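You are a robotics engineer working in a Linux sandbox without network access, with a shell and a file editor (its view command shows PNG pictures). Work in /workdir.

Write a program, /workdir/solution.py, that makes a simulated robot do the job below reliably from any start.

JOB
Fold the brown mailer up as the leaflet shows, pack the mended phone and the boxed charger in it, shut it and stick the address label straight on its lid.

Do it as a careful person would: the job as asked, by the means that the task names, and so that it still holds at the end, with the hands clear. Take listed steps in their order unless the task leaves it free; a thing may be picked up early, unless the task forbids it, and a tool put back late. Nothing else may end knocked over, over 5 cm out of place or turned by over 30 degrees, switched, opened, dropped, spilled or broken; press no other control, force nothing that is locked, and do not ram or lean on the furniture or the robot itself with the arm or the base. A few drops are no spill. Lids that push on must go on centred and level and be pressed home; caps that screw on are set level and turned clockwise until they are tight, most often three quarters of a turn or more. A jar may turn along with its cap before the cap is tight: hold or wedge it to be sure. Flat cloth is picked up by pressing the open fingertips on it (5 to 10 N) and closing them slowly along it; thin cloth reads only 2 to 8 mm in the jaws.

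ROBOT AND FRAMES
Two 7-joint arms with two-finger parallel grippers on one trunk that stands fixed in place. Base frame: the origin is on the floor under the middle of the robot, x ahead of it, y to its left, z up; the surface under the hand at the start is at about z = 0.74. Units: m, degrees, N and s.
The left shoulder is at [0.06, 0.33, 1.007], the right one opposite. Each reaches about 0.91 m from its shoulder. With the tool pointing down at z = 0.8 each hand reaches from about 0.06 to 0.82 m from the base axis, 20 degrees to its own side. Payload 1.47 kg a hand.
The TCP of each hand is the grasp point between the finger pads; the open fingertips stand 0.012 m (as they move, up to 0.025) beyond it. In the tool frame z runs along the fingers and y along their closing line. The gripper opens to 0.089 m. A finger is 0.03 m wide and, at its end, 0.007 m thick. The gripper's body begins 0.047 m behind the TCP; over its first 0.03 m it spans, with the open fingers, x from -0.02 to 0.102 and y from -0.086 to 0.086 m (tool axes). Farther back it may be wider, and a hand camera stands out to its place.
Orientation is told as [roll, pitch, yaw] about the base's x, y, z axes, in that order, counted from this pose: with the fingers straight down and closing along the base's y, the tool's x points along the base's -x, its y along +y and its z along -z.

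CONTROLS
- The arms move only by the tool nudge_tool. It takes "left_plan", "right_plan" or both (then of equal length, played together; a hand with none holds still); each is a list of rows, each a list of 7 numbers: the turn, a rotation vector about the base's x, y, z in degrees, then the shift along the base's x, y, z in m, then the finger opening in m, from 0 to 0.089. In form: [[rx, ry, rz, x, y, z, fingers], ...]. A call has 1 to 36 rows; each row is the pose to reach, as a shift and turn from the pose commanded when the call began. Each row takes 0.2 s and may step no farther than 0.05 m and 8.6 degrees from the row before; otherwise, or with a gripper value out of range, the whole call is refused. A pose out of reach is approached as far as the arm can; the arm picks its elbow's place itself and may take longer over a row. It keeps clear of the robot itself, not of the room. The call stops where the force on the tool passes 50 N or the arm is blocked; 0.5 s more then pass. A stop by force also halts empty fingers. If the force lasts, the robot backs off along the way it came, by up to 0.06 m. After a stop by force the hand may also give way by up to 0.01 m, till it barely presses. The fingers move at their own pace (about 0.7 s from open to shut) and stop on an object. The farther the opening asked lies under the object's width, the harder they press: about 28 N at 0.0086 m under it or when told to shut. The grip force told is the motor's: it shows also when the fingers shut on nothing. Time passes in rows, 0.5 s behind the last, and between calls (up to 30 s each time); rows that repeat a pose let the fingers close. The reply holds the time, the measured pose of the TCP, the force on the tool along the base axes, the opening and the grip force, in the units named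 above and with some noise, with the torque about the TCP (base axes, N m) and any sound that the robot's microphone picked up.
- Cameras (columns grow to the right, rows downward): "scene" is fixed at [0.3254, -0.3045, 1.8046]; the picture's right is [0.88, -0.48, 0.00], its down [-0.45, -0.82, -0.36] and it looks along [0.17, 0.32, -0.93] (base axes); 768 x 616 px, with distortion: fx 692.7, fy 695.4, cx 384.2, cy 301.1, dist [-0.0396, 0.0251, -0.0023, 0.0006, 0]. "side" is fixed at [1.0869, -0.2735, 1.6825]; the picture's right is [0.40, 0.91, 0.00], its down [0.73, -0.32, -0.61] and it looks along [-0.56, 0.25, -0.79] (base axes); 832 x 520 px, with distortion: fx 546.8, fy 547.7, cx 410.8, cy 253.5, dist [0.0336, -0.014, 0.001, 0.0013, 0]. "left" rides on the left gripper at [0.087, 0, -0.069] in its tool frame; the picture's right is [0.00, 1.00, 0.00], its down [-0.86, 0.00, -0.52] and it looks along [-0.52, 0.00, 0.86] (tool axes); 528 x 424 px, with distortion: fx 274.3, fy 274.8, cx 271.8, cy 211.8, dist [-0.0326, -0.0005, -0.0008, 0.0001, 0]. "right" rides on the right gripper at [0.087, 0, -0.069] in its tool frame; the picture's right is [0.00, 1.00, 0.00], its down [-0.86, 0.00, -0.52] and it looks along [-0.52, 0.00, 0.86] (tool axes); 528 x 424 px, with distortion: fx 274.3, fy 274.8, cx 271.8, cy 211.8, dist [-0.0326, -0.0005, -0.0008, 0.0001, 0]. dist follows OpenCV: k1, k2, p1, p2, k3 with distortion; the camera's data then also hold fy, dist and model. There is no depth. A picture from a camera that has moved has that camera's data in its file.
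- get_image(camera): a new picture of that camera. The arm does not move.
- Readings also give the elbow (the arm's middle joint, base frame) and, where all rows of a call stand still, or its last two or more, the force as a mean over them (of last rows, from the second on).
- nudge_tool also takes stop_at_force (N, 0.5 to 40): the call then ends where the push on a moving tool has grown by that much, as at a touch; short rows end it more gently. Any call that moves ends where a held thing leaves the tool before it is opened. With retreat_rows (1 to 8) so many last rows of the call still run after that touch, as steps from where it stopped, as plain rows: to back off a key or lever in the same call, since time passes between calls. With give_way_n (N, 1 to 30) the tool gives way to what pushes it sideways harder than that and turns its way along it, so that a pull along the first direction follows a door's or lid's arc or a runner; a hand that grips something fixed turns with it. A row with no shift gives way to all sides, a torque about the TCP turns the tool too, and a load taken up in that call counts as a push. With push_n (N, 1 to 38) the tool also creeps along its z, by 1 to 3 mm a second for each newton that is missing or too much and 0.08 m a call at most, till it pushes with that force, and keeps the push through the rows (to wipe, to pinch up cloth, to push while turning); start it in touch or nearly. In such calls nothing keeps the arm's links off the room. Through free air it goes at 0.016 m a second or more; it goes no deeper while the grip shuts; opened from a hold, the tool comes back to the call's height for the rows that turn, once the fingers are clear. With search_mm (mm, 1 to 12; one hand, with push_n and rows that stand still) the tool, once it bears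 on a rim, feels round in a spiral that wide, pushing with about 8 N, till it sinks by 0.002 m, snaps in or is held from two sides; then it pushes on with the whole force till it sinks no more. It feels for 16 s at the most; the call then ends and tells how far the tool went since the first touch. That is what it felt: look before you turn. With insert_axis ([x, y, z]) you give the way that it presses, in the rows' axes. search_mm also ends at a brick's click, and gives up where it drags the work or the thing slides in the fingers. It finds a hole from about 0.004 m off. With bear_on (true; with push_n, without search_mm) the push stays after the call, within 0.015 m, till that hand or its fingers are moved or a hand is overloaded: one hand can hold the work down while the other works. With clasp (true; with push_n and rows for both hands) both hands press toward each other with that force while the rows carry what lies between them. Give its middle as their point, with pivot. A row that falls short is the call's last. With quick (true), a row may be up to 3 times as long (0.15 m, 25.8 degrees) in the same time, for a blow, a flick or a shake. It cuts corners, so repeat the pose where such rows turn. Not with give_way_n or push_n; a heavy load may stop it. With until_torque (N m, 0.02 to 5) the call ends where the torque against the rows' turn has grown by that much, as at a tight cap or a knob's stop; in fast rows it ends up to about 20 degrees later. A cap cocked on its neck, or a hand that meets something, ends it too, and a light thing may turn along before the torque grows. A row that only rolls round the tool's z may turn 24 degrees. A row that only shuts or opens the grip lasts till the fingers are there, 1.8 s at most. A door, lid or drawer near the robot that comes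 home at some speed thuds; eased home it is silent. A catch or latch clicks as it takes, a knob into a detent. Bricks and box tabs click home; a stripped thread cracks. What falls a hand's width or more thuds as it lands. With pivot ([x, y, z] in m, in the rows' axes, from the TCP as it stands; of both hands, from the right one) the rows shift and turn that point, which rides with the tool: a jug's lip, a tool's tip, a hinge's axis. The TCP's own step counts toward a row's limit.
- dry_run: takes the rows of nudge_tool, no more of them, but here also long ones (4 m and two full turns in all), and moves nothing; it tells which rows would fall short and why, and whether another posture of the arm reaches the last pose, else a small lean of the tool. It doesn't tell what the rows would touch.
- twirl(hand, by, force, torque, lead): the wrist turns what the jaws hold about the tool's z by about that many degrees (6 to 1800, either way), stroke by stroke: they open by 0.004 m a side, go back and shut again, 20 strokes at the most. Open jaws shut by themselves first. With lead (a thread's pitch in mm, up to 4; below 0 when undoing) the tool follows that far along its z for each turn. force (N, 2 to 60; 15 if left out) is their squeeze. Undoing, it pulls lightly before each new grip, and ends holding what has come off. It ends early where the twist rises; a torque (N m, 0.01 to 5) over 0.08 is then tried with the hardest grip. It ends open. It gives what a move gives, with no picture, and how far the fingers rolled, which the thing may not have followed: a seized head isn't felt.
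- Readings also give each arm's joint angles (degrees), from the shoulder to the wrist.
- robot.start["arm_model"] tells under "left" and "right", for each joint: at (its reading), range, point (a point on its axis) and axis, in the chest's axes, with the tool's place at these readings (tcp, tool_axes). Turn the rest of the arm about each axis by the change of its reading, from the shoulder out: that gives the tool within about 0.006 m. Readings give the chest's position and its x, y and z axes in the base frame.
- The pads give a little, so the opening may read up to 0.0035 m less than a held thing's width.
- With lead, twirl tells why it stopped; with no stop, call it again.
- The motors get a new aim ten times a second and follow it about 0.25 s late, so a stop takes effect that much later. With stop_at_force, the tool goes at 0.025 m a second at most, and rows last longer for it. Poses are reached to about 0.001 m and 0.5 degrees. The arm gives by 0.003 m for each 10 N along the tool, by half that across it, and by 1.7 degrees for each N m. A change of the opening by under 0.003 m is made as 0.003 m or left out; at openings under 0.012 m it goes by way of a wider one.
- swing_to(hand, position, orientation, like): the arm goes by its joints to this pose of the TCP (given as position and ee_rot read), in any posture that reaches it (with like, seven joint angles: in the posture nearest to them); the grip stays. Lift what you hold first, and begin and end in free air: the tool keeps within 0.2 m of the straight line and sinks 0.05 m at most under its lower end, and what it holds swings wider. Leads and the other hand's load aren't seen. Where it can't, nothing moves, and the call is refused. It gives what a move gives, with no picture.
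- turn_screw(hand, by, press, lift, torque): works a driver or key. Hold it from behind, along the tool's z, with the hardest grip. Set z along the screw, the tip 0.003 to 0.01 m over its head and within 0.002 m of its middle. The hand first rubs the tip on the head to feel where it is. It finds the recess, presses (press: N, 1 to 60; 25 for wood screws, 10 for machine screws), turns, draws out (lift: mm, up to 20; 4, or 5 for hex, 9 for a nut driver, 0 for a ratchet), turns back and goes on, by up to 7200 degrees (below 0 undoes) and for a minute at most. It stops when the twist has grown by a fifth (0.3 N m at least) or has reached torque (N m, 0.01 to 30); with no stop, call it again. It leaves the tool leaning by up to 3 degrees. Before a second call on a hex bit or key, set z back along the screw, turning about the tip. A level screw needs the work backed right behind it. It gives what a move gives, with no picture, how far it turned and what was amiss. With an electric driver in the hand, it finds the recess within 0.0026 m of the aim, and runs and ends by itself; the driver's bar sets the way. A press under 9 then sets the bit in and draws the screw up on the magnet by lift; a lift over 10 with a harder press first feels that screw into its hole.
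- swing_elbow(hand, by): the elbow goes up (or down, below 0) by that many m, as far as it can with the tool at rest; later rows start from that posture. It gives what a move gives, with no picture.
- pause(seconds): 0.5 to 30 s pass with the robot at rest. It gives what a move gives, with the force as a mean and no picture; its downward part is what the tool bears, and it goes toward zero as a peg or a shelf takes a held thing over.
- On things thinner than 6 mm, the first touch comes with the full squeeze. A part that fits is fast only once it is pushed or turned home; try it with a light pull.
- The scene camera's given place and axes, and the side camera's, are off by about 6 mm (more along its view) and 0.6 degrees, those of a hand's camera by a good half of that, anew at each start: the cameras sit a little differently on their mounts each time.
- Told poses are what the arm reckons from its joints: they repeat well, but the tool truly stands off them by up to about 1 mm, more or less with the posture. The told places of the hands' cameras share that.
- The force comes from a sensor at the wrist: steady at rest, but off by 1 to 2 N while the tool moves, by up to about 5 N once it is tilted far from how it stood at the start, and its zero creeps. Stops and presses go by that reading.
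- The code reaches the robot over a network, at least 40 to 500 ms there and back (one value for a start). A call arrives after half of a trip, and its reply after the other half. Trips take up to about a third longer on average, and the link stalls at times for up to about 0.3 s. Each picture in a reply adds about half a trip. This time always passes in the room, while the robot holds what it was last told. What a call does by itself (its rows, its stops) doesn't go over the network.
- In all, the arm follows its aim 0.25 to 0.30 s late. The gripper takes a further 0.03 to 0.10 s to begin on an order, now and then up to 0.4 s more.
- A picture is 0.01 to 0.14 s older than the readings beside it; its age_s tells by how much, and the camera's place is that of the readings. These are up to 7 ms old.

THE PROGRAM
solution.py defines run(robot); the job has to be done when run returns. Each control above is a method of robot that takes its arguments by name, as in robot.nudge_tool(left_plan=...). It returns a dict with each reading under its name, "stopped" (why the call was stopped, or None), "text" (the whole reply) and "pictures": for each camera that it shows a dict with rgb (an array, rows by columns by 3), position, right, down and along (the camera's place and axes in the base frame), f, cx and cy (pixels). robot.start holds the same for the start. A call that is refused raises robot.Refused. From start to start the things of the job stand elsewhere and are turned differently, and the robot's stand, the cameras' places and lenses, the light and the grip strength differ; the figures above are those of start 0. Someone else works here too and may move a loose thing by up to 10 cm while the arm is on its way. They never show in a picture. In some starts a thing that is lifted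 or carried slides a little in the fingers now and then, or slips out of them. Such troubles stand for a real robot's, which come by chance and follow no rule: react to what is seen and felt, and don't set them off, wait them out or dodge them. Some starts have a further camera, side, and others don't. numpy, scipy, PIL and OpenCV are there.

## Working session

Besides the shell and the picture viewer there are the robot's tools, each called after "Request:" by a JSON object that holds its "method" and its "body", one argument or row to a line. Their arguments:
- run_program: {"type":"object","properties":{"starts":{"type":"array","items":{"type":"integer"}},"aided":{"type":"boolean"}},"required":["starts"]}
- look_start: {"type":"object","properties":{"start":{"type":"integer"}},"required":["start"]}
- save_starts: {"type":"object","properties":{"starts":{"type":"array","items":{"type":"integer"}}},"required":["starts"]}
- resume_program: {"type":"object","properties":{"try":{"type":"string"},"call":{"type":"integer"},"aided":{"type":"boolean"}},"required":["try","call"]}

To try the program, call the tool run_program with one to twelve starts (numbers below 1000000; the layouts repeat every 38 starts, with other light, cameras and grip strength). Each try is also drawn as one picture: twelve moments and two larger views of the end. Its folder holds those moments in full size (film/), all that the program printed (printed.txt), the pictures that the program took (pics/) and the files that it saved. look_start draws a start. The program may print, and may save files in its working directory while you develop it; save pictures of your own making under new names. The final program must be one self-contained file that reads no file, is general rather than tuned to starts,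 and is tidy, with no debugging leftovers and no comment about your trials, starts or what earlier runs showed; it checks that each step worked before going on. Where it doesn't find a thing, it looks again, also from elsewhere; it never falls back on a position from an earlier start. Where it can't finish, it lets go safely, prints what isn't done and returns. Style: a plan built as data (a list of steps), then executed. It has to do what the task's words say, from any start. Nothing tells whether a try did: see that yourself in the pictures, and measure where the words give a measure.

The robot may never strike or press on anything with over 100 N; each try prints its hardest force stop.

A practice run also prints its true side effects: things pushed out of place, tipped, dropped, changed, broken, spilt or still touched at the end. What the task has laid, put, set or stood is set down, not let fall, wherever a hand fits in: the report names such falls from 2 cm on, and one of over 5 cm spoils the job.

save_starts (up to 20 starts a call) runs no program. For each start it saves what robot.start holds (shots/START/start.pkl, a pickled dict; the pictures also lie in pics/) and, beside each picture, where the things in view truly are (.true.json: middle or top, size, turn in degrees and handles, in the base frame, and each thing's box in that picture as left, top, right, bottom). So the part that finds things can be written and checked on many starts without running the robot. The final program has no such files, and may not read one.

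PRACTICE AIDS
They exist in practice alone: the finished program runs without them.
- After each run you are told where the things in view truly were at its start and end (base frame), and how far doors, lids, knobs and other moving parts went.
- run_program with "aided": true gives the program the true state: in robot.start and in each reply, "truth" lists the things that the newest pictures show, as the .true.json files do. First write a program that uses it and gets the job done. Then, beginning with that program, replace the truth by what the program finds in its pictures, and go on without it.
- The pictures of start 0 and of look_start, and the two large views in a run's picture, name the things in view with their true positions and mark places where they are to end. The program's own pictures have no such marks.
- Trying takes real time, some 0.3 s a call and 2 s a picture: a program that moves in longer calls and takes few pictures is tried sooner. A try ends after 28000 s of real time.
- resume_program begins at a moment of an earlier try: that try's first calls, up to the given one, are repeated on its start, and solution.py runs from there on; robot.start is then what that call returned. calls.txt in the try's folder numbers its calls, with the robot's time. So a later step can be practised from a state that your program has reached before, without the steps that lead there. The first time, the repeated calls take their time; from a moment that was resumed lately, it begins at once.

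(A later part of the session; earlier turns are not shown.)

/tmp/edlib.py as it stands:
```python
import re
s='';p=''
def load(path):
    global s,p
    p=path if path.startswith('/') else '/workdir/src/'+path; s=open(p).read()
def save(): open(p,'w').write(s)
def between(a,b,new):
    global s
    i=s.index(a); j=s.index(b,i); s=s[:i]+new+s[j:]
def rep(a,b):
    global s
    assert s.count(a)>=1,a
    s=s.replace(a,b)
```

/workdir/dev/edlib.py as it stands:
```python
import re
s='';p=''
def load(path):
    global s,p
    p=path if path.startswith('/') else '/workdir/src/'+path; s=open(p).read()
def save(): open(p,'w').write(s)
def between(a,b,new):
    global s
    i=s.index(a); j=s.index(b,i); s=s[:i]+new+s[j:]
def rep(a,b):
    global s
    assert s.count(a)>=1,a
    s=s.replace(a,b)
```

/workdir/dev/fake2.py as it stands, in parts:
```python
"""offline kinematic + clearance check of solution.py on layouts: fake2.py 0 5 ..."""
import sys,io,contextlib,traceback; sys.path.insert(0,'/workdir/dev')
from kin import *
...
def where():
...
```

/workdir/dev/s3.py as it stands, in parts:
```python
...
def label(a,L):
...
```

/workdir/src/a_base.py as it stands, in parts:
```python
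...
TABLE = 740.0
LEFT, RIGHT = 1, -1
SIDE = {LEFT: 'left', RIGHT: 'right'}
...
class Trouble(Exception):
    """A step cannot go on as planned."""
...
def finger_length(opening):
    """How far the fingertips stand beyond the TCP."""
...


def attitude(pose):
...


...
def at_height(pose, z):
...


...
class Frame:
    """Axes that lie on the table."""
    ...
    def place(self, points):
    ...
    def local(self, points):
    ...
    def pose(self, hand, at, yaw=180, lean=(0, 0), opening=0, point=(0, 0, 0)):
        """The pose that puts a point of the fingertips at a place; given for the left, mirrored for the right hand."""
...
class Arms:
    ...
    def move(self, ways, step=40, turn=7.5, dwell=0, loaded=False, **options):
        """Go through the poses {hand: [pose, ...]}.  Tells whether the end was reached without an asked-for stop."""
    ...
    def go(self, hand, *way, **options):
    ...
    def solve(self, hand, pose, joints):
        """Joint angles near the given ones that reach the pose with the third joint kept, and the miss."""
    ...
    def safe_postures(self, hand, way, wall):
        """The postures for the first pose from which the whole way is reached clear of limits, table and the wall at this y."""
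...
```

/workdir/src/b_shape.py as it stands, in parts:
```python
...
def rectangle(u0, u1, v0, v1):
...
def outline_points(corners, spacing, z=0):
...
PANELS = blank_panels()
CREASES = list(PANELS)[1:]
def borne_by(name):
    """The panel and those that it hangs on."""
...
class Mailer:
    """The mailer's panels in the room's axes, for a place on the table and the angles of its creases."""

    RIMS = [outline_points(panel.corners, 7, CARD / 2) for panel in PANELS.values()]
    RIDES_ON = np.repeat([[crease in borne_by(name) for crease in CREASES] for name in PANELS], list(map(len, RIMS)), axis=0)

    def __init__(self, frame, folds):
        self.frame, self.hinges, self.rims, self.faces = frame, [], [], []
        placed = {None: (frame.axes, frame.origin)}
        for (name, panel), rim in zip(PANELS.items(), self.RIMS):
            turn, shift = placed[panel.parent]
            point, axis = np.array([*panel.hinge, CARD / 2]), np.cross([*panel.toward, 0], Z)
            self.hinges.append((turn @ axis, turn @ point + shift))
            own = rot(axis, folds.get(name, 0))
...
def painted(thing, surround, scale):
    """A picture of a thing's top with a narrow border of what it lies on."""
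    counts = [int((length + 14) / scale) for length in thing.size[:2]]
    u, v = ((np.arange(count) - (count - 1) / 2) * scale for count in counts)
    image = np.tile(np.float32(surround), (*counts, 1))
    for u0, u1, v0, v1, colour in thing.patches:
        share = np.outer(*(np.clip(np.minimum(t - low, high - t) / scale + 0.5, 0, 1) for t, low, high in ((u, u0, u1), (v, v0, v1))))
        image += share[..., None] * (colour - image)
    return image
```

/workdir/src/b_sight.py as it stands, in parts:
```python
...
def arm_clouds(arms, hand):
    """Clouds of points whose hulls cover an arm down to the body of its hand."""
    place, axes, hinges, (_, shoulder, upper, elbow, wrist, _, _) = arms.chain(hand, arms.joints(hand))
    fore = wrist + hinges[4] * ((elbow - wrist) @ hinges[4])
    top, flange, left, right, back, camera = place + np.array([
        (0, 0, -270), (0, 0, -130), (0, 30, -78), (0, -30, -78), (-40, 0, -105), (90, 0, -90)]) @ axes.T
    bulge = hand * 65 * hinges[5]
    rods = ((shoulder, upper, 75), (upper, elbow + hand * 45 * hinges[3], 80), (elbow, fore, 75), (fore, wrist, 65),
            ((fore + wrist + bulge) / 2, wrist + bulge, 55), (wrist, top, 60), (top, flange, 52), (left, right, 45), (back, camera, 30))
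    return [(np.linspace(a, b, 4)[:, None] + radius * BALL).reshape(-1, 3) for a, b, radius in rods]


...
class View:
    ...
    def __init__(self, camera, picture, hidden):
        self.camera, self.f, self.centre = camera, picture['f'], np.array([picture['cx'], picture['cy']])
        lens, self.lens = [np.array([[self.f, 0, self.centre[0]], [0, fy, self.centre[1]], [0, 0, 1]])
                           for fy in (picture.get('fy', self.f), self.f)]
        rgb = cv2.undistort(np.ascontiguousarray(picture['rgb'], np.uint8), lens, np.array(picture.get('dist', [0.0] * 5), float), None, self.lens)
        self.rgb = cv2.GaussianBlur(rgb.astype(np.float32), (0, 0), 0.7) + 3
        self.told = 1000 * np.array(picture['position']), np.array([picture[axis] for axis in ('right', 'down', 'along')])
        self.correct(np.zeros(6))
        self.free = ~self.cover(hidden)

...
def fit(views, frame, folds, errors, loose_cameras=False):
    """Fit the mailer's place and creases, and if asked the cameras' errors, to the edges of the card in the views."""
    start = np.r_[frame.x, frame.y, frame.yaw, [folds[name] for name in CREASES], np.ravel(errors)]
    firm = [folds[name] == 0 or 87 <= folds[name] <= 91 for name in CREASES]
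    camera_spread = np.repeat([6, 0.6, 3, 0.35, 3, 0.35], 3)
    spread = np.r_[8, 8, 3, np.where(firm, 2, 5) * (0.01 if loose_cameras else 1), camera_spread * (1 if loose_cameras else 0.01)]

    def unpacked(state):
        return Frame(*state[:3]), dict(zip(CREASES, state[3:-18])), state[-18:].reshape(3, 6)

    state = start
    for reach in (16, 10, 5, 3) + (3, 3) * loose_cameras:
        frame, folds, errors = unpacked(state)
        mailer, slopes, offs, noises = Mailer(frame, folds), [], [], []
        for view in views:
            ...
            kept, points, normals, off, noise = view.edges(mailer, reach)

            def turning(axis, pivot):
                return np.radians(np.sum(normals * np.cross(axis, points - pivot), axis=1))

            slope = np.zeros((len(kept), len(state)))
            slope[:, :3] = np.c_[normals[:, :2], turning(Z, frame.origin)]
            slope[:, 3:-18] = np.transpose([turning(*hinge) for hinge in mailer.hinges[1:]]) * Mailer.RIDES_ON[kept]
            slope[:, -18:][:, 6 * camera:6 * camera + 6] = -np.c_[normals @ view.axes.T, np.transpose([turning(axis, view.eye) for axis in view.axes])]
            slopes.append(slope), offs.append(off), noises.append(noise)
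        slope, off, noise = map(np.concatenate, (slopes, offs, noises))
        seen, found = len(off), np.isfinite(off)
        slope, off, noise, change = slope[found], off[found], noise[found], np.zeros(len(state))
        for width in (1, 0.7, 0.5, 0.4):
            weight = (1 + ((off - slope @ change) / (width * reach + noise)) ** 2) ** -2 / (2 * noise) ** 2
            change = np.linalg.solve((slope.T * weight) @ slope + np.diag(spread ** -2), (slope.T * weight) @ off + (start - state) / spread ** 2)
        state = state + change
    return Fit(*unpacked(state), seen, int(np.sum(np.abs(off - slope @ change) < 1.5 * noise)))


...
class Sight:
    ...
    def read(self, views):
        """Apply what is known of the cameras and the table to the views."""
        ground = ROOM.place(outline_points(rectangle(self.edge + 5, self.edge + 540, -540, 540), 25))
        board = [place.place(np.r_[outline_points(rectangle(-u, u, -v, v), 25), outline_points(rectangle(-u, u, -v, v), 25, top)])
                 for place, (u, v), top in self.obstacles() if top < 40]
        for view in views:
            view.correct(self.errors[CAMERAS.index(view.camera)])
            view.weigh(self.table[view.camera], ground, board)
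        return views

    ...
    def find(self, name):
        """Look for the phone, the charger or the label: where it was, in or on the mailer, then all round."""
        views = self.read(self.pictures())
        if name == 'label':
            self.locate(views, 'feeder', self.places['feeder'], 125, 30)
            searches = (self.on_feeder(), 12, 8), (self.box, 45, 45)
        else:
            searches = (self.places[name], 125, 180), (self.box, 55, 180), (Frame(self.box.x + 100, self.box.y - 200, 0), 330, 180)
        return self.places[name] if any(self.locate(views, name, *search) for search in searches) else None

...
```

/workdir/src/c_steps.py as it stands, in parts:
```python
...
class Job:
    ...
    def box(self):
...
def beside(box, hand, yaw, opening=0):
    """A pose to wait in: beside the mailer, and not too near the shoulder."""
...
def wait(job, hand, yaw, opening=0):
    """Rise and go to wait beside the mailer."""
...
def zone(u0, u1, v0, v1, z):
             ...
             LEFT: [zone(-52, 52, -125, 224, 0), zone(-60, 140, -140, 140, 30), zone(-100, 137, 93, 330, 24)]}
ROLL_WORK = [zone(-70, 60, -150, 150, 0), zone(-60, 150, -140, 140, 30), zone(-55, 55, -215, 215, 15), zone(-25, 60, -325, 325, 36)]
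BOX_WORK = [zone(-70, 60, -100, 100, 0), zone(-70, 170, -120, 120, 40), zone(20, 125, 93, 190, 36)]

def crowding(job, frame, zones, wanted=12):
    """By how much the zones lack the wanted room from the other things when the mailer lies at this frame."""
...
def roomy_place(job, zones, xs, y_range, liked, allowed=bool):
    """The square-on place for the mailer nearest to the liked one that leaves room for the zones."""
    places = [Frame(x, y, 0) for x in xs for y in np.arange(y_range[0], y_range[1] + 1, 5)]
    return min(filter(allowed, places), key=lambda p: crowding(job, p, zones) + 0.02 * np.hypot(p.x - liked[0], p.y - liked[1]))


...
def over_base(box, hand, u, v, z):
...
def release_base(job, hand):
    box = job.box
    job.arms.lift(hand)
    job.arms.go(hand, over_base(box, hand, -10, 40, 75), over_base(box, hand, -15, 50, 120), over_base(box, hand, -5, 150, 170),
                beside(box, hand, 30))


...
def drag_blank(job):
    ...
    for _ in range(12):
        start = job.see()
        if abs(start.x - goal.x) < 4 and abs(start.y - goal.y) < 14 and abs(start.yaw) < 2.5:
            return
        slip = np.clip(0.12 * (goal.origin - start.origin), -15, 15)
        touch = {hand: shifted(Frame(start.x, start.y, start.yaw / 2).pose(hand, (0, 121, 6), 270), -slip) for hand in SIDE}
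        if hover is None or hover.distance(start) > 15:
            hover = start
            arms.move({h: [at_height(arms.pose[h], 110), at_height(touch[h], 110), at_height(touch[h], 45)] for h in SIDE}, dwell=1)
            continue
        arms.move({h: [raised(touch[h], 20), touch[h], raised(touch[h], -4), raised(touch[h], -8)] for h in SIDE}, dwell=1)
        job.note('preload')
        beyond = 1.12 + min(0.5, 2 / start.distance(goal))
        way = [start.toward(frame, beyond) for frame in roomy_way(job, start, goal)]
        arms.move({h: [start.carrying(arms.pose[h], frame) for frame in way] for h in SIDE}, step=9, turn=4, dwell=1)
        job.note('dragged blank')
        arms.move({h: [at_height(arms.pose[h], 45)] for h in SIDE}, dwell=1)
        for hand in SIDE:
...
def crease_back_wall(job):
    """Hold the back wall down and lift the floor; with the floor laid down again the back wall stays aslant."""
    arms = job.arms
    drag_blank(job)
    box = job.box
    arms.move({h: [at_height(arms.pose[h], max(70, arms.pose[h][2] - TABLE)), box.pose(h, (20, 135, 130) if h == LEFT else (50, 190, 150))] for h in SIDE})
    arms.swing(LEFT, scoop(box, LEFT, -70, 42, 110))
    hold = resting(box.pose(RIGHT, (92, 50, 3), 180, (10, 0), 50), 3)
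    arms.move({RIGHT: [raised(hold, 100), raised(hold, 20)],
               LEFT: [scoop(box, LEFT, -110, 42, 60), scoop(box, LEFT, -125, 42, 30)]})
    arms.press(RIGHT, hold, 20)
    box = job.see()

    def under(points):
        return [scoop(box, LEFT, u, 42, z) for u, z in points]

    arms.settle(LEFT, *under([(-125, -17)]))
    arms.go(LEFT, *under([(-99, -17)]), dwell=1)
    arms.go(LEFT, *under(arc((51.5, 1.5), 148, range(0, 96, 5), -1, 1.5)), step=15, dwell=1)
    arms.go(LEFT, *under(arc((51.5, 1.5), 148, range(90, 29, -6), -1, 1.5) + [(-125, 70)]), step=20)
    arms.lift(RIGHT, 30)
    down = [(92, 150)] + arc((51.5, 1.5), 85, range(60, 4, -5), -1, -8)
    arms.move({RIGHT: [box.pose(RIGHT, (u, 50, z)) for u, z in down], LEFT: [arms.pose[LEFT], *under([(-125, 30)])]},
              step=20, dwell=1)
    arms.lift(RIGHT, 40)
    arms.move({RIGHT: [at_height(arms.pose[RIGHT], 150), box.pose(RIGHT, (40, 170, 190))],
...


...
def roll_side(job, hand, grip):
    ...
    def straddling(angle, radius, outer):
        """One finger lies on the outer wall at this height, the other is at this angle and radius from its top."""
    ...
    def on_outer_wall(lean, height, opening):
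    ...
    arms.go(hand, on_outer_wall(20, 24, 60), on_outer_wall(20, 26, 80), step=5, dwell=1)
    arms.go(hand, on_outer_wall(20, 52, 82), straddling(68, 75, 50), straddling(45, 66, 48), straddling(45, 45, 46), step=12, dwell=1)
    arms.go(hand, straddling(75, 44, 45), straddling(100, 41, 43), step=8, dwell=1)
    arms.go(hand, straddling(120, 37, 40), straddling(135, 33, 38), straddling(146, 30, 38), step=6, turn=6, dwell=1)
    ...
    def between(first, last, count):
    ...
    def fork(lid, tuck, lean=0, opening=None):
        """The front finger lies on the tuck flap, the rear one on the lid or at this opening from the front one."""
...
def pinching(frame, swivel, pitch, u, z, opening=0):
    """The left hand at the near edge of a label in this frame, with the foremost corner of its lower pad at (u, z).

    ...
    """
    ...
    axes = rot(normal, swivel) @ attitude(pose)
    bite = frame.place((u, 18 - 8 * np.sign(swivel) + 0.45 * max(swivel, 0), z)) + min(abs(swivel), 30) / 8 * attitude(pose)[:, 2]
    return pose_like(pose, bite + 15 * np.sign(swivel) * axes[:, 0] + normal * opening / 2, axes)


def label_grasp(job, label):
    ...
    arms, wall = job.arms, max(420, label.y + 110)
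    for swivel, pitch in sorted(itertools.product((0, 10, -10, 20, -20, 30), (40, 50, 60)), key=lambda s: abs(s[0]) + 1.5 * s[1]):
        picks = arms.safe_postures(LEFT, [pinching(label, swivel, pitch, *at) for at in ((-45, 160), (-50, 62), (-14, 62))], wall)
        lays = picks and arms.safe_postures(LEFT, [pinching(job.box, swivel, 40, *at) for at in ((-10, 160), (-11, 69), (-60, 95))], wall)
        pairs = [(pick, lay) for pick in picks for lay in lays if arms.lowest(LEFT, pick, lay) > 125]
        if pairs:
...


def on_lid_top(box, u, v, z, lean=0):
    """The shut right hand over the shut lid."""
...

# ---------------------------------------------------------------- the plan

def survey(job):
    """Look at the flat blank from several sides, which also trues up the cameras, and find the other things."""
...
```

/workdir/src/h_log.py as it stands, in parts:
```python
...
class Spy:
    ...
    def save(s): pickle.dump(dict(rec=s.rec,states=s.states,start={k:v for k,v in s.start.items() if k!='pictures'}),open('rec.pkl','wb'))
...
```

```bash
cd /workdir; sed -n 1586,1612p solution.py; awk 'length>125 {print FILENAME": "FNR": "length}' src/[abc]_*.py
```

```text
    arms.go(LEFT, at(-4, 92), step=10, dwell=1)
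    job.note('near')
    arms.go(LEFT, at(-4, 86), at(-8, 78), at(-11.5, 69), step=3, dwell=1)
    arms.go(RIGHT, pressing(30, 22, 105, 30), pressing(17, 22, 72, 30), dwell=1)
    arms.go(RIGHT, pressing(17, 22, 56, 30), step=3, dwell=1)
    job.note('pressed')
    arms.go(LEFT, at(-11.5, 69, 14), dwell=2)
    arms.go(LEFT, at(-30, 70, 14), step=4)
    arms.go(LEFT, at(-60, 95, 14), at(-40, 165, 14), step=15)
    job.note('withdrawn')
    arms.go(RIGHT, pressing(17, 22, 75, 30), step=10)
    arms.go(RIGHT, pressing(60, 150, 130, 20), beside(box, RIGHT, 270))
    if not job.sight.in_mailer(look_for_label(job, laid=True)):
        raise Trouble('the label is not on the lid')


def press_label(job):
    """Press the label down all over, and see that it lies straight."""
    arms, label = job.arms, job.sight.places['label']
    arms.go(RIGHT, on_lid_top(label, 15, 30, 80))
    for u, v in itertools.product((15, 0, -15), (30, 0, -30)):
        arms.go(RIGHT, *[on_lid_top(label, u, v, z) for z in (72, 65, 58, 58, 72)], step=7)
    arms.go(RIGHT, on_lid_top(label, 0, 0, 100), on_lid_top(job.box, 0, 150, 150), dwell=1)
    label, box = look_for_label(job, laid=True), job.see()
    print(f'The label lies {np.linalg.norm(box.local(label.origin)):.0f} mm off the middle of the lid'
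          f' and {abs(label.yaw - box.yaw):.1f} degrees askew.')

src/a_base.py: 313: 128
src/b_shape.py: 83: 128
src/b_shape.py: 110: 134
src/b_sight.py: 12: 128
src/b_sight.py: 24: 136
src/b_sight.py: 43: 147
src/b_sight.py: 74: 126
src/b_sight.py: 86: 130
src/b_sight.py: 103: 126
src/b_sight.py: 159: 130
src/b_sight.py: 179: 151
src/b_sight.py: 186: 146
src/b_sight.py: 215: 126
src/b_sight.py: 254: 130
src/b_sight.py: 318: 131
src/b_sight.py: 322: 128
src/c_steps.py: 93: 132
src/c_steps.py: 113: 128
src/c_steps.py: 160: 128
src/c_steps.py: 214: 126
src/c_steps.py: 242: 132
src/c_steps.py: 304: 155
src/c_steps.py: 485: 134
src/c_steps.py: 527: 126
src/c_steps.py: 608: 126
src/c_steps.py: 704: 126
src/c_steps.py: 707: 127
src/c_steps.py: 731: 130
src/c_steps.py: 738: 130
src/c_steps.py: 739: 130
src/c_steps.py: 740: 138
```

```bash
cd /workdir; cat > /tmp/e3.py <<'EOF'
import sys; sys.path.insert(0,'/workdir/dev')
import edlib as E
E.load('c_steps.py')
E.rep('''    arms, label = job.arms, job.sight.places['label']
    arms.go(RIGHT, on_lid_top(label, 15, 30, 80))
''','''    arms, label = job.arms, job.sight.places['label']
    wait(job, LEFT, 180)
    arms.go(RIGHT, on_lid_top(label, 15, 30, 130), on_lid_top(label, 15, 30, 80))
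''')
E.between('''    print(f'The label lies''','''

# ---------------------------------------------------------------- the plan''','''    off, skew = np.linalg.norm(box.local(label.origin)), abs(label.yaw - box.yaw)
    print(f'The label lies {off:.0f} mm off the middle of the lid and {skew:.1f} degrees askew.')
    if off > 20 or skew > 6:
        raise Trouble('the label is not straight on the middle of the lid')
''')
E.rep('''ROLL_WORK = [zone(-70, 60, -150, 150, 0), zone(-60, 150, -140, 140, 30), zone(-55, 55, -215, 215, 15), zone(-25, 60, -325, 325, 36)]''',
'''ROLL_WORK = [zone(-70, 60, -150, 150, 0), zone(-60, 150, -140, 140, 30), zone(-55, 55, -215, 215, 15),
             zone(-25, 60, -325, 325, 36)]''')
E.rep('''    return min(filter(allowed, places), key=lambda p: crowding(job, p, zones) + 0.02 * np.hypot(p.x - liked[0], p.y - liked[1]))''',
'''    return min(filter(allowed, places),
               key=lambda p: crowding(job, p, zones) + 0.02 * np.hypot(p.x - liked[0], p.y - liked[1]))''')
E.rep('''    job.arms.go(hand, over_base(box, hand, -10, 40, 75), over_base(box, hand, -15, 50, 120), over_base(box, hand, -5, 150, 170),
                beside(box, hand, 30))''','''    job.arms.go(hand, over_base(box, hand, -10, 40, 75), over_base(box, hand, -15, 50, 120),
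                over_base(box, hand, -5, 150, 170), beside(box, hand, 30))''')
E.rep('''            arms.move({h: [at_height(arms.pose[h], 110), at_height(touch[h], 110), at_height(touch[h], 45)] for h in SIDE}, dwell=1)''',
'''            arms.move({h: [at_height(arms.pose[h], 110), at_height(touch[h], 110), at_height(touch[h], 45)] for h in SIDE},
                      dwell=1)''')
E.rep('''    arms.move({h: [at_height(arms.pose[h], max(70, arms.pose[h][2] - TABLE)), box.pose(h, (20, 135, 130) if h == LEFT else (50, 190, 150))] for h in SIDE})''',
'''    arms.move({hand: [at_height(arms.pose[hand], max(70, arms.pose[hand][2] - TABLE)), box.pose(hand, at)]
               for hand, at in ((LEFT, (20, 135, 130)), (RIGHT, (50, 190, 150)))})''')
E.rep('''    arms.go(hand, on_outer_wall(20, 52, 82), straddling(68, 75, 50), straddling(45, 66, 48), straddling(45, 45, 46), step=12, dwell=1)''',
'''    arms.go(hand, on_outer_wall(20, 52, 82), straddling(68, 75, 50), straddling(45, 66, 48), straddling(45, 45, 46),
            step=12, dwell=1)''')
E.between('''    for swivel, pitch in sorted(itertools.product((0, 10''','''        pairs = [''','''    grasps = itertools.product((0, 10, -10, 20, -20, 30), (40, 50, 60))
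    for swivel, pitch in sorted(grasps, key=lambda grasp: abs(grasp[0]) + 1.5 * grasp[1]):
        picking = [pinching(label, swivel, pitch, *at) for at in ((-45, 160), (-50, 62), (-14, 62))]
        laying = [pinching(job.box, swivel, 40, *at) for at in ((-10, 160), (-11, 69), (-60, 95))]
        picks = arms.safe_postures(LEFT, picking, wall)
        lays = picks and arms.safe_postures(LEFT, laying, wall)
''')
E.rep('''    bite = frame.place((u, 18 - 8 * np.sign(swivel) + 0.45 * max(swivel, 0), z)) + min(abs(swivel), 30) / 8 * attitude(pose)[:, 2]
''','''    bite = frame.place((u, 18 - 8 * np.sign(swivel) + 0.45 * max(swivel, 0), z)) + abs(swivel) / 8 * attitude(pose)[:, 2]
''')
E.save()
E.load('b_shape.py')
E.rep('''        share = np.outer(*(np.clip(np.minimum(t - low, high - t) / scale + 0.5, 0, 1) for t, low, high in ((u, u0, u1), (v, v0, v1))))''',
'''        share = np.outer(*(np.clip(np.minimum(t - low, high - t) / scale + 0.5, 0, 1)
                           for t, low, high in ((u, u0, u1), (v, v0, v1))))''')
E.rep('''    RIDES_ON = np.repeat([[crease in borne_by(name) for crease in CREASES] for name in PANELS], list(map(len, RIMS)), axis=0)''',
'''    RIDES_ON = np.repeat([[crease in borne_by(name) for crease in CREASES] for name in PANELS],
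                         list(map(len, RIMS)), axis=0)''')
E.save()
E.load('b_sight.py')
E.rep('''            ((fore + wrist + bulge) / 2, wrist + bulge, 55), (wrist, top, 60), (top, flange, 52), (left, right, 45), (back, camera, 30))''',
'''            ((fore + wrist + bulge) / 2, wrist + bulge, 55), (wrist, top, 60), (top, flange, 52), (left, right, 45),
            (back, camera, 30))''')
E.rep('''        rgb = cv2.undistort(np.ascontiguousarray(picture['rgb'], np.uint8), lens, np.array(picture.get('dist', [0.0] * 5), float), None, self.lens)
''','''        distortion = np.array(picture.get('dist', [0] * 5), float)
        rgb = cv2.undistort(np.ascontiguousarray(picture['rgb'], np.uint8), lens, distortion, None, self.lens)
''')
E.rep('''            slope[:, -18:][:, 6 * camera:6 * camera + 6] = -np.c_[normals @ view.axes.T, np.transpose([turning(axis, view.eye) for axis in view.axes])]
''','''            swaying = np.transpose([turning(axis, view.eye) for axis in view.axes])
            slope[:, -18:][:, 6 * camera:6 * camera + 6] = -np.c_[normals @ view.axes.T, swaying]
''')
E.rep('''            change = np.linalg.solve((slope.T * weight) @ slope + np.diag(spread ** -2), (slope.T * weight) @ off + (start - state) / spread ** 2)
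''','''            change = np.linalg.solve((slope.T * weight) @ slope + np.diag(spread ** -2),
                                     (slope.T * weight) @ off + (start - state) / spread ** 2)
''')
E.rep('''    spread = np.r_[8, 8, 3, np.where(firm, 2, 5) * (0.01 if loose_cameras else 1), camera_spread * (1 if loose_cameras else 0.01)]
''','''    crease_play, camera_play = (0.01, 1) if loose_cameras else (1, 0.01)
    spread = np.r_[8, 8, 3, np.where(firm, 2, 5) * crease_play, camera_spread * camera_play]
''')
E.rep('''        board = [place.place(np.r_[outline_points(rectangle(-u, u, -v, v), 25), outline_points(rectangle(-u, u, -v, v), 25, top)])
''','''        board = [place.place(np.concatenate([outline_points(rectangle(-u, u, -v, v), 25, z) for z in (0, top)]))
''')
E.rep('''            searches = (self.places[name], 125, 180), (self.box, 55, 180), (Frame(self.box.x + 100, self.box.y - 200, 0), 330, 180)
''','''            all_round = Frame(self.box.x + 100, self.box.y - 200, 0)
            searches = (self.places[name], 125, 180), (self.box, 55, 180), (all_round, 330, 180)
''')
E.save()
EOF
python3 /tmp/e3.py;  src/mk h_log.py; awk 'length>126 {print FILENAME": "FNR": "$0}' src/[abc]_*.py; dev/fk | grep -v ^style | tail -30
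```

```text
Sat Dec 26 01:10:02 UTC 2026
src/a_base.py: 313:         """The postures for the first pose from which the whole way is reached clear of limits, table and the wall at this y."""
src/b_shape.py: 84:             normal *= (np.sign(np.sum(normal * (middles - rim.mean(axis=0)), axis=1)) / np.linalg.norm(normal, axis=1))[:, None]
src/b_sight.py: 12:     return [place + np.array([(x, side * (half + y), finger_length(2 * half) + z) for x in (-17, 17) for y, z in part]) @ axes.T
src/b_sight.py: 88:         """The plain points of the silhouette, and how far outward of each the card is seen to end (nan: nowhere within reach)."""
src/b_sight.py: 328:         """Follow the mailer, whose creases may have gone all or part of the way to these angles.  Tells whether it was seen."""
src/c_steps.py: 712:     arms.go(RIGHT, *[fork(lid, tuck, 0, 44) for lid, tuck in ((-40, 57), (-30, 61), (-15, 70), (-5, 82), (-2, 100), (0, 118))],
carry:1066/release_side_wall:978 wall 22:431 7:431
crease_back_wall:1100/drag_blank:1045 drag brush 18:15 11:9
lay_label:1606 other 30:-14
lay_label:1608 other 30:-14
stand_back_wall:1146 reach 17:3
take_front_wall:991/wait:845 wall 22:431 7:431
take_side_wall:964/wait:845 wall 7:430
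```

```bash
cd /workdir; cat > /tmp/e4.py <<'EOF'
import sys; sys.path.insert(0,'/workdir/dev')
import edlib as E
E.load('a_base.py')
E.rep('"""The postures for the first pose from which the whole way is reached clear of limits, table and the wall at this y."""','"""The postures at the first pose that reach the whole way clear of joint limits, table and a wall at this y."""')
E.save()
E.load('b_shape.py')
E.rep('''            normal *= (np.sign(np.sum(normal * (middles - rim.mean(axis=0)), axis=1)) / np.linalg.norm(normal, axis=1))[:, None]
''','''            outward = np.sign(np.sum(normal * (middles - rim.mean(axis=0)), axis=1))
            normal *= (outward / np.linalg.norm(normal, axis=1))[:, None]
''')
E.save()
E.load('b_sight.py')
E.rep('''    return [place + np.array([(x, side * (half + y), finger_length(2 * half) + z) for x in (-17, 17) for y, z in part]) @ axes.T
''','''    tip = place + finger_length(2 * half) * axes[:, 2]
    return [tip + np.array([(x, side * (half + y), z) for x in (-17, 17) for y, z in part]) @ axes.T
''')
E.rep('"""The plain points of the silhouette, and how far outward of each the card is seen to end (nan: nowhere within reach)."""','"""The plain points of the silhouette, and how far outward of each the card ends (nan: not within reach)."""')
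E.rep('"""Follow the mailer, whose creases may have gone all or part of the way to these angles.  Tells whether it was seen."""','"""Follow the mailer, whose creases may have gone all or part of the way to these angles.  Tells if it is seen."""')
E.save()
E.load('c_steps.py')
E.rep('''    arms.go(RIGHT, *[fork(lid, tuck, 0, 44) for lid, tuck in ((-40, 57), (-30, 61), (-15, 70), (-5, 82), (-2, 100), (0, 118))],
            step=14, dwell=1)
''','''    rising = (-40, 57), (-30, 61), (-15, 70), (-5, 82), (-2, 100), (0, 118)
    arms.go(RIGHT, *[fork(lid, tuck, 0, 44) for lid, tuck in rising], step=14, dwell=1)
''')
E.save()
EOF
python3 /tmp/e4.py;  src/mk h_log.py; python3 dev/fake2.py 18 | tail -5
```

```text
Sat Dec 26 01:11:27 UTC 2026
style 18 [(306, 40), (306, -40), (450, 35), (500, -15)] ['room 450 35 0 False', '0 40 [-29. -13.   0.']
crease_back_wall:1102/drag_blank:1047 drag brush 18:15
```

Request:
{"method": "run_program", "body": {
  "starts": [132,125,136,121],
  "aided": true
}}

```text
start 132: the program ran to its end; ended at 762 s after 527 calls; force stops 1, the hardest at 50 N; side effects: none; picture: runs/094_start132/film.png
truly, at the start (base frame, m): brown mailer middle [0.443, 0.164, 0.741], turned -115.0 degrees; mended phone middle [0.655, -0.183, 0.754], turned -90.0 degrees; brown mailer inside top [0.447, 0.163, 0.743], turned -115.0 degrees; boxed charger middle [0.538, -0.183, 0.756], turned -90.0 degrees; address label middle [0.531, 0.442, 0.815], turned -107.0 degrees; brown mailer front wall middle [0.369, 0.199, 0.741], turned to 0.0 degrees (shut 90.0, open 0.0); brown mailer left front ear middle [0.419, 0.3, 0.741], turned to -0.0 degrees (shut 90.0, open 0.0); brown mailer left outer wall middle [0.496, 0.276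, 0.741], turned to -0.0 degrees (shut 90.0, open 0.0); brown mailer left wall top middle [0.511, 0.307, 0.741], turned to -0.0 degrees (shut 90.0, open 0.0); brown mailer back wall middle [0.518, 0.129, 0.741], turned to -0.0 degrees (shut 90.0, open 0.0); brown mailer right front ear middle [0.322, 0.097, 0.741], turned to -0.0 degrees (shut 90.0, open 0.0); brown mailer right inner wall middle [0.361, -0.008, 0.741], turned to -0.0 degrees (shut 90.0, open 0.0); brown mailer left back ear middle [0.564, 0.231, 0.741], turned to 0.0 degrees (shut 90.0, open 0.0); yellow job board middle [0.6, -0.183, 0.743], turned -90.0 degrees; brown mailer left inner wall middle [0.525, 0.337, 0.741], turned to -0.0 degrees (shut 90.0, open 0.0); brown mailer right outer wall middle [0.39, 0.052, 0.741], turned to -0.0 degrees (shut 90.0, open 0.0)
truly, at the end (base frame, m): brown mailer middle [0.499, -0.01, 0.741], turned -90.0 degrees; address label middle [0.503, -0.01, 0.802], turned -90.0 degrees; brown mailer right wall top middle [0.499, -0.1, 0.802], turned to 92.5 degrees (shut 90.0, open 0.0); brown mailer right outer wall middle [0.499, -0.103, 0.772], turned to 89.6 degrees (shut 90.0, open 0.0); brown mailer right lid wing middle [0.5, -0.091, 0.778], turned to 92.8 degrees (shut 90.0, open 0.0); brown mailer right inner wall middle [0.499, -0.096, 0.773], turned to 86.8 degrees (shut 90.0, open 0.0); brown mailer left wall top middle [0.5, 0.081, 0.802], turned to 91.5 degrees (shut 90.0, open 0.0); brown mailer left lid wing middle [0.501, 0.072, 0.778], turned to 91.5 degrees (shut 90.0, open 0.0); brown mailer lid middle [0.499, -0.01, 0.8], turned to 91.5 degrees (shut 90.0, open 0.0); brown mailer left outer wall middle [0.5, 0.084, 0.772], turned to 89.6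 degrees (shut 90.0, open 0.0); brown mailer left inner wall middle [0.499, 0.077, 0.773], turned to 87.9 degrees (shut 90.0, open 0.0); yellow job board middle [0.601, -0.187, 0.743], turned -89.0 degrees; brown mailer tuck flap middle [0.45, -0.009, 0.771], turned to 88.1 degrees (shut 90.0, open 0.0); brown mailer front wall middle [0.447, -0.009, 0.772], turned to 89.3 degrees (shut 90.0, open 0.0); brown mailer back wall middle [0.55, -0.01, 0.772], turned to 91.2 degrees (shut 90.0, open 0.0); label feeder middle [0.589, 0.425, 0.777], turned -107.0 degrees
truly, parts that move: brown mailer front wall turns from 90 (shut) to 0 (open) degrees: 0 at the start, -0.1 to 138.7 on the way, 89.3 at the end; brown mailer left front ear turns from 90 (shut) to 0 (open) degrees: -0 at the start, -7.8 to 150.5 on the way, 89.4 at the end; brown mailer left outer wall turns from 90 (shut) to 0 (open) degrees: -0 at the start, -0 to 90.4 on the way, 89.6 at the end; brown mailer left wall top turns from 90 (shut) to 0 (open) degrees: -0 at the start, -0.2 to 93.5 on the way, 91.5 at the end; brown mailer back wall turns from 90 (shut) to 0 (open) degrees: -0 at the start, -0 to 147.8 on the way, 91.2 at the end; brown mailer right front ear turns from 90 (shut) to 0 (open) degrees: -0 at the start, -7.8 to 153.8 on the way, 89.4 at the end; brown mailer right inner wall turns from 90 (shut) to 0 (open) degrees: -0 at the start, -0 to 123.4 on the way, 86.8 at the end; brown mailer left back ear turns from 90 (shut) to 0 (open) degrees: 0 at the start, -29.9 to 147 on the way, 89.5 at the end
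find the things: done
crease the back wall: stopped in row 29 (left hand): the force on the tool passed its limit at 50 N (the readings are from after the stop); the commanded pose is now the measured one
crease the back wall: done
stand the back wall up: done
stand the front wall up: done
fold the right front ear in: done
fold the right back ear in: done
raise the right side: done
fold the left front ear in: done
fold the left back ear in: done
raise the left side: done
stand the long walls upright: done
roll the left wall down and lock it: done
roll the right wall down and lock it: done
set the box where there is room: done
fold the left wing: done
fold the right wing: done
fold the tuck flap: done
pack the phone: done
pack the charger: done
shut the lid: done
lay the label on the lid: done
The label lies 5 mm off the middle of the lid and 0.0 degrees askew.
press the label down: done

start 125: the program ran to its end; ended at 830 s after 510 calls; force stops 0; side effects: none; picture: runs/094_start125/film.png
truly, at the start (base frame, m): brown mailer middle [0.591, 0.041, 0.741], turned -93.0 degrees; mended phone middle [0.645, -0.285, 0.754], turned -105.0 degrees; brown mailer inside top [0.595, 0.04, 0.743], turned -93.0 degrees; boxed charger middle [0.532, -0.254, 0.756], turned -105.0 degrees; address label middle [0.581, 0.311, 0.815], turned -56.0 degrees; brown mailer left front ear middle [0.516, 0.157, 0.741], turned to -0.0 degrees (shut 90.0, open 0.0); brown mailer left inner wall middle [0.6, 0.231, 0.741], turned to -0.0 degrees (shut 90.0, open 0.0); brown mailer left wall top middle [0.599, 0.198, 0.741], turned to -0.0 degrees (shut 90.0, open 0.0); label feeder middle [0.631, 0.344, 0.777], turned -56.0 degrees; brown mailer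 left outer wall middle [0.597, 0.164, 0.741], turned to -0.0 degrees (shut 90.0, open 0.0); brown mailer right front ear middle [0.506, -0.068, 0.741], turned to -0.0 degrees (shut 90.0, open 0.0); brown mailer front wall middle [0.51, 0.044, 0.741], turned to 0.0 degrees (shut 90.0, open 0.0); brown mailer right inner wall middle [0.582, -0.15, 0.741], turned to -0.0 degrees (shut 90.0, open 0.0); brown mailer right wall top middle [0.584, -0.117, 0.741], turned to -0.0 degrees (shut 90.0, open 0.0); yellow job board middle [0.592, -0.27, 0.743], turned -105.0 degrees; brown mailer right outer wall middle [0.586, -0.083, 0.741], turned to -0.0 degrees (shut 90.0, open 0.0)
truly, at the end (base frame, m): address label middle [0.494, -0.024, 0.802], turned -90.0 degrees; brown mailer right wall top middle [0.493, -0.114, 0.802], turned to 91.9 degrees (shut 90.0, open 0.0); brown mailer right outer wall middle [0.493, -0.117, 0.772], turned to 89.6 degrees (shut 90.0, open 0.0); brown mailer right lid wing middle [0.494, -0.104, 0.778], turned to 93.6 degrees (shut 90.0, open 0.0); brown mailer right inner wall middle [0.493, -0.11, 0.773], turned to 87.4 degrees (shut 90.0, open 0.0); brown mailer left wall top middle [0.492, 0.066, 0.803], turned to 87.8 degrees (shut 90.0, open 0.0); brown mailer left lid wing middle [0.493, 0.057, 0.778], turned to 92.8 degrees (shut 90.0, open 0.0); brown mailer lid middle [0.493, -0.024, 0.8], turned to 91.5 degrees (shut 90.0, open 0.0); brown mailer left outer wall middle [0.492, 0.07, 0.772], turned to 89.5 degrees (shut 90.0, open 0.0); brown mailer left inner wall middle [0.492, 0.063, 0.773], turned to 91.5 degrees (shut 90.0, open 0.0); brown mailer tuck flap middle [0.444, -0.024, 0.771], turned to 88.1 degrees (shut 90.0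, open 0.0); brown mailer front wall middle [0.441, -0.024, 0.772], turned to 89.3 degrees (shut 90.0, open 0.0); brown mailer back wall middle [0.543, -0.024, 0.772], turned to 91.2 degrees (shut 90.0, open 0.0); yellow job board middle [0.592, -0.27, 0.743], turned -105.0 degrees; label feeder middle [0.631, 0.344, 0.777], turned -56.0 degrees
truly, parts that move: brown mailer left front ear turns from 90 (shut) to 0 (open) degrees: -0 at the start, -9.9 to 167.4 on the way, 89.4 at the end; brown mailer left inner wall turns from 90 (shut) to 0 (open) degrees: -0 at the start, -0 to 120.3 on the way, 91.5 at the end; brown mailer left wall top turns from 90 (shut) to 0 (open) degrees: -0 at the start, -2.2 to 92.6 on the way, 87.8 at the end; brown mailer left outer wall turns from 90 (shut) to 0 (open) degrees: -0 at the start, -0 to 90.5 on the way, 89.5 at the end; brown mailer right front ear turns from 90 (shut) to 0 (open) degrees: -0 at the start, -9.9 to 165.3 on the way, 89.4 at the end; brown mailer front wall turns from 90 (shut) to 0 (open) degrees: 0 at the start, -0.2 to 139.7 on the way, 89.3 at the end; brown mailer right inner wall turns from 90 (shut) to 0 (open) degrees: -0 at the start, -0 to 121 on the way, 87.4 at the end; brown mailer right wall top turns from 90 (shut) to 0 (open) degrees: -0 at the start, -4.4 to 99.4 on the way, 91.9 at the end
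find the things: done
crease the back wall: done
stand the back wall up: done
stand the front wall up: done
fold the right front ear in: done
fold the right back ear in: done
raise the right side: done
fold the left front ear in: done
fold the left back ear in: done
raise the left side: done
stand the long walls upright: done
roll the left wall down and lock it: done
roll the right wall down and lock it: done
set the box where there is room: done
fold the left wing: done
fold the right wing: done
fold the tuck flap: done
pack the phone: stopped in row 4 (right hand): the held thing left the tool; the commanded pose is now the measured one
pack the phone: done
pack the charger: done
shut the lid: done
lay the label on the lid: done
The label lies 2 mm off the middle of the lid and 0.1 degrees askew.
press the label down: done

start 136: the program ran to its end; ended at 833 s after 516 calls; force stops 0; side effects: none; picture: runs/094_start136/film.png
truly, at the start (base frame, m): brown mailer middle [0.462, -0.032, 0.741], turned -138.0 degrees; mended phone middle [0.576, -0.401, 0.754], turned 117.0 degrees; brown mailer inside top [0.465, -0.035, 0.743], turned -138.0 degrees; boxed charger middle [0.68, -0.348, 0.756], turned 117.0 degrees; address label middle [0.5, 0.268, 0.815], turned -83.0 degrees; brown mailer left front ear middle [0.493, 0.103, 0.741], turned to -0.0 degrees (shut 90.0, open 0.0); brown mailer front wall middle [0.408, 0.029, 0.741], turned to 0.0 degrees (shut 90.0, open 0.0); brown mailer right lid wing middle [0.493, -0.223, 0.741], turned to 0.0 degrees (shut 90.0, open 0.0); label feeder middle [0.559, 0.276, 0.777], turned -83.0 degrees; brown mailer left outer wall middle [0.555, 0.05, 0.741], turned to -0.0 degrees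 (shut 90.0, open 0.0); yellow job board middle [0.625, -0.376, 0.743], turned 117.0 degrees; brown mailer left wall top middle [0.58, 0.073, 0.741], turned to -0.0 degrees (shut 90.0, open 0.0); brown mailer left inner wall middle [0.605, 0.095, 0.741], turned to -0.0 degrees (shut 90.0, open 0.0); brown mailer right back ear middle [0.432, -0.167, 0.741], turned to 0.0 degrees (shut 90.0, open 0.0); brown mailer tuck flap middle [0.621, -0.211, 0.741], turned to -0.0 degrees (shut 90.0, open 0.0); brown mailer right front ear middle [0.325, -0.047, 0.741], turned to -0.0 degrees (shut 90.0, open 0.0)
truly, at the end (base frame, m): address label middle [0.503, -0.024, 0.802], turned -91.0 degrees; brown mailer right wall top middle [0.5, -0.115, 0.802], turned to 90.8 degrees (shut 90.0, open 0.0); brown mailer right lid wing middle [0.501, -0.105, 0.778], turned to 92.1 degrees (shut 90.0, open 0.0); brown mailer right outer wall middle [0.5, -0.118, 0.772], turned to 89.5 degrees (shut 90.0, open 0.0); brown mailer right inner wall middle [0.5, -0.111, 0.773], turned to 88.5 degrees (shut 90.0, open 0.0); brown mailer left wall top middle [0.5, 0.066, 0.803], turned to 87.8 degrees (shut 90.0, open 0.0); brown mailer left lid wing middle [0.501, 0.057, 0.778], turned to 92.4 degrees (shut 90.0, open 0.0); brown mailer lid middle [0.5, -0.024, 0.8], turned to 91.5 degrees (shut 90.0, open 0.0); brown mailer left outer wall middle [0.5, 0.069, 0.772], turned to 89.5 degrees (shut 90.0, open 0.0); brown mailer left inner wall middle [0.5, 0.062, 0.773], turned to 91.5 degrees (shut 90.0, open 0.0); brown mailer tuck flap middle [0.451, -0.024, 0.771], turned to 88.1 degrees (shut 90.0, open 0.0); brown mailer front wall middle [0.448, -0.024, 0.772], turned to 89.2 degrees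 (shut 90.0, open 0.0); brown mailer back wall middle [0.551, -0.024, 0.772], turned to 91.2 degrees (shut 90.0, open 0.0); label feeder middle [0.559, 0.276, 0.777], turned -83.0 degrees; yellow job board middle [0.625, -0.376, 0.743], turned 117.0 degrees
truly, parts that move: brown mailer left front ear turns from 90 (shut) to 0 (open) degrees: -0 at the start, -3.4 to 152.9 on the way, 89.4 at the end; brown mailer front wall turns from 90 (shut) to 0 (open) degrees: 0 at the start, -0.1 to 136.3 on the way, 89.2 at the end; brown mailer right lid wing turns from 90 (shut) to 0 (open) degrees: 0 at the start, 0 to 172 on the way, 92.1 at the end; brown mailer left outer wall turns from 90 (shut) to 0 (open) degrees: -0 at the start, -0 to 90.5 on the way, 89.5 at the end; brown mailer left wall top turns from 90 (shut) to 0 (open) degrees: -0 at the start, -0 to 92.5 on the way, 87.8 at the end; brown mailer left inner wall turns from 90 (shut) to 0 (open) degrees: -0 at the start, -0 to 120.2 on the way, 91.5 at the end; brown mailer right back ear turns from 90 (shut) to 0 (open) degrees: 0 at the start, -33.1 to 149.8 on the way, 89.5 at the end; brown mailer tuck flap turns from 90 (shut) to 0 (open) degrees: -0 at the start, -0 to 118 on the way, 88.1 at the end
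find the things: done
crease the back wall: done
stand the back wall up: done
stand the front wall up: done
fold the right front ear in: done
fold the right back ear in: done
raise the right side: done
fold the left front ear in: done
fold the left back ear in: done
raise the left side: done
stand the long walls upright: done
roll the left wall down and lock it: done
roll the right wall down and lock it: done
set the box where there is room: done
fold the left wing: done
fold the right wing: done
fold the tuck flap: done
pack the phone: done
pack the charger: done
shut the lid: done
lay the label on the lid: done
The label lies 5 mm off the middle of the lid and 1.8 degrees askew.
press the label down: done

start 121: the program ran to its end; ended at 732 s after 503 calls; force stops 0; side effects: none; picture: runs/094_start121/film.png
truly, at the start (base frame, m): brown mailer middle [0.442, -0.085, 0.741], turned -117.0 degrees; mended phone middle [0.538, -0.391, 0.754], turned 72.0 degrees; brown mailer inside top [0.445, -0.087, 0.743], turned -117.0 degrees; boxed charger middle [0.649, -0.426, 0.756], turned 72.0 degrees; address label middle [0.504, 0.223, 0.815], turned -85.0 degrees; brown mailer left front ear middle [0.421, 0.051, 0.741], turned to -0.0 degrees (shut 90.0, open 0.0); brown mailer front wall middle [0.369, -0.048, 0.741], turned to 0.0 degrees (shut 90.0, open 0.0); brown mailer left outer wall middle [0.498, 0.025, 0.741], turned to -0.0 degrees (shut 90.0, open 0.0); brown mailer right inner wall middle [0.355, -0.255, 0.741], turned to -0.0 degrees (shut 90.0, open 0.0); brown mailer left wall top middle [0.513, 0.055, 0.741], turned to -0.0 degrees (shut 90.0, open 0.0); brown mailer right wall top middle [0.37, -0.226,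 0.741], turned to -0.0 degrees (shut 90.0, open 0.0); brown mailer right back ear middle [0.463, -0.222, 0.741], turned to 0.0 degrees (shut 90.0, open 0.0); brown mailer left inner wall middle [0.528, 0.085, 0.741], turned to -0.0 degrees (shut 90.0, open 0.0); brown mailer right outer wall middle [0.386, -0.196, 0.741], turned to -0.0 degrees (shut 90.0, open 0.0); brown mailer right lid wing middle [0.539, -0.252, 0.741], turned to 0.0 degrees (shut 90.0, open 0.0); brown mailer left back ear middle [0.565, -0.022, 0.741], turned to 0.0 degrees (shut 90.0, open 0.0)
truly, at the end (base frame, m): brown mailer middle [0.495, -0.037, 0.741], turned -88.0 degrees; address label middle [0.498, -0.036, 0.802], turned -88.0 degrees; brown mailer right wall top middle [0.498, -0.127, 0.802], turned to 91.9 degrees (shut 90.0, open 0.0); brown mailer right outer wall middle [0.498, -0.131, 0.772], turned to 89.6 degrees (shut 90.0, open 0.0); brown mailer right lid wing middle [0.499, -0.118, 0.778], turned to 92.8 degrees (shut 90.0, open 0.0); brown mailer right inner wall middle [0.498, -0.124, 0.773], turned to 87.4 degrees (shut 90.0, open 0.0); brown mailer left wall top middle [0.493, 0.053, 0.802], turned to 91.0 degrees (shut 90.0, open 0.0); brown mailer left lid wing middle [0.494, 0.044, 0.778], turned to 92.7 degrees (shut 90.0, open 0.0); brown mailer left outer wall middle [0.493, 0.056, 0.772], turned to 89.5 degrees (shut 90.0, open 0.0); brown mailer left inner wall middle [0.493, 0.049, 0.773], turned to 88.4 degrees (shut 90.0, open 0.0); brown mailer lid middle [0.496, -0.037, 0.8], turned to 91.5 degrees (shut 90.0, open 0.0); brown mailer tuck flap middle [0.446, -0.039, 0.771], turned to 88.1 degrees (shut 90.0, open 0.0); brown mailer front wall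 middle [0.443, -0.039, 0.772], turned to 89.3 degrees (shut 90.0, open 0.0); brown mailer back wall middle [0.546, -0.036, 0.772], turned to 91.2 degrees (shut 90.0, open 0.0); label feeder middle [0.564, 0.229, 0.777], turned -85.0 degrees; yellow job board middle [0.59, -0.407, 0.743], turned 72.0 degrees
truly, parts that move: brown mailer left front ear turns from 90 (shut) to 0 (open) degrees: -0 at the start, -9.3 to 162.3 on the way, 89.4 at the end; brown mailer front wall turns from 90 (shut) to 0 (open) degrees: 0 at the start, -0.2 to 139.4 on the way, 89.3 at the end; brown mailer left outer wall turns from 90 (shut) to 0 (open) degrees: -0 at the start, -0 to 90.5 on the way, 89.5 at the end; brown mailer right inner wall turns from 90 (shut) to 0 (open) degrees: -0 at the start, -0 to 110.2 on the way, 87.4 at the end; brown mailer left wall top turns from 90 (shut) to 0 (open) degrees: -0 at the start, -0.7 to 93.3 on the way, 91 at the end; brown mailer right wall top turns from 90 (shut) to 0 (open) degrees: -0 at the start, -1.7 to 99.4 on the way, 91.9 at the end; brown mailer right back ear turns from 90 (shut) to 0 (open) degrees: 0 at the start, -32.2 to 150.4 on the way, 89.5 at the end; brown mailer left inner wall turns from 90 (shut) to 0 (open) degrees: -0 at the start, -0 to 120.4 on the way, 88.4 at the end
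find the things: done
crease the back wall: done
stand the back wall up: done
stand the front wall up: done
fold the right front ear in: done
fold the right back ear in: done
raise the right side: done
fold the left front ear in: done
fold the left back ear in: done
raise the left side: done
stand the long walls upright: done
roll the left wall down and lock it: done
roll the right wall down and lock it: done
set the box where there is room: done
fold the left wing: done
fold the right wing: done
fold the tuck flap: done
pack the phone: done
pack the charger: done
shut the lid: done
lay the label on the lid: done
The label lies 4 mm off the middle of the lid and 0.3 degrees askew.
press the label down: done
```

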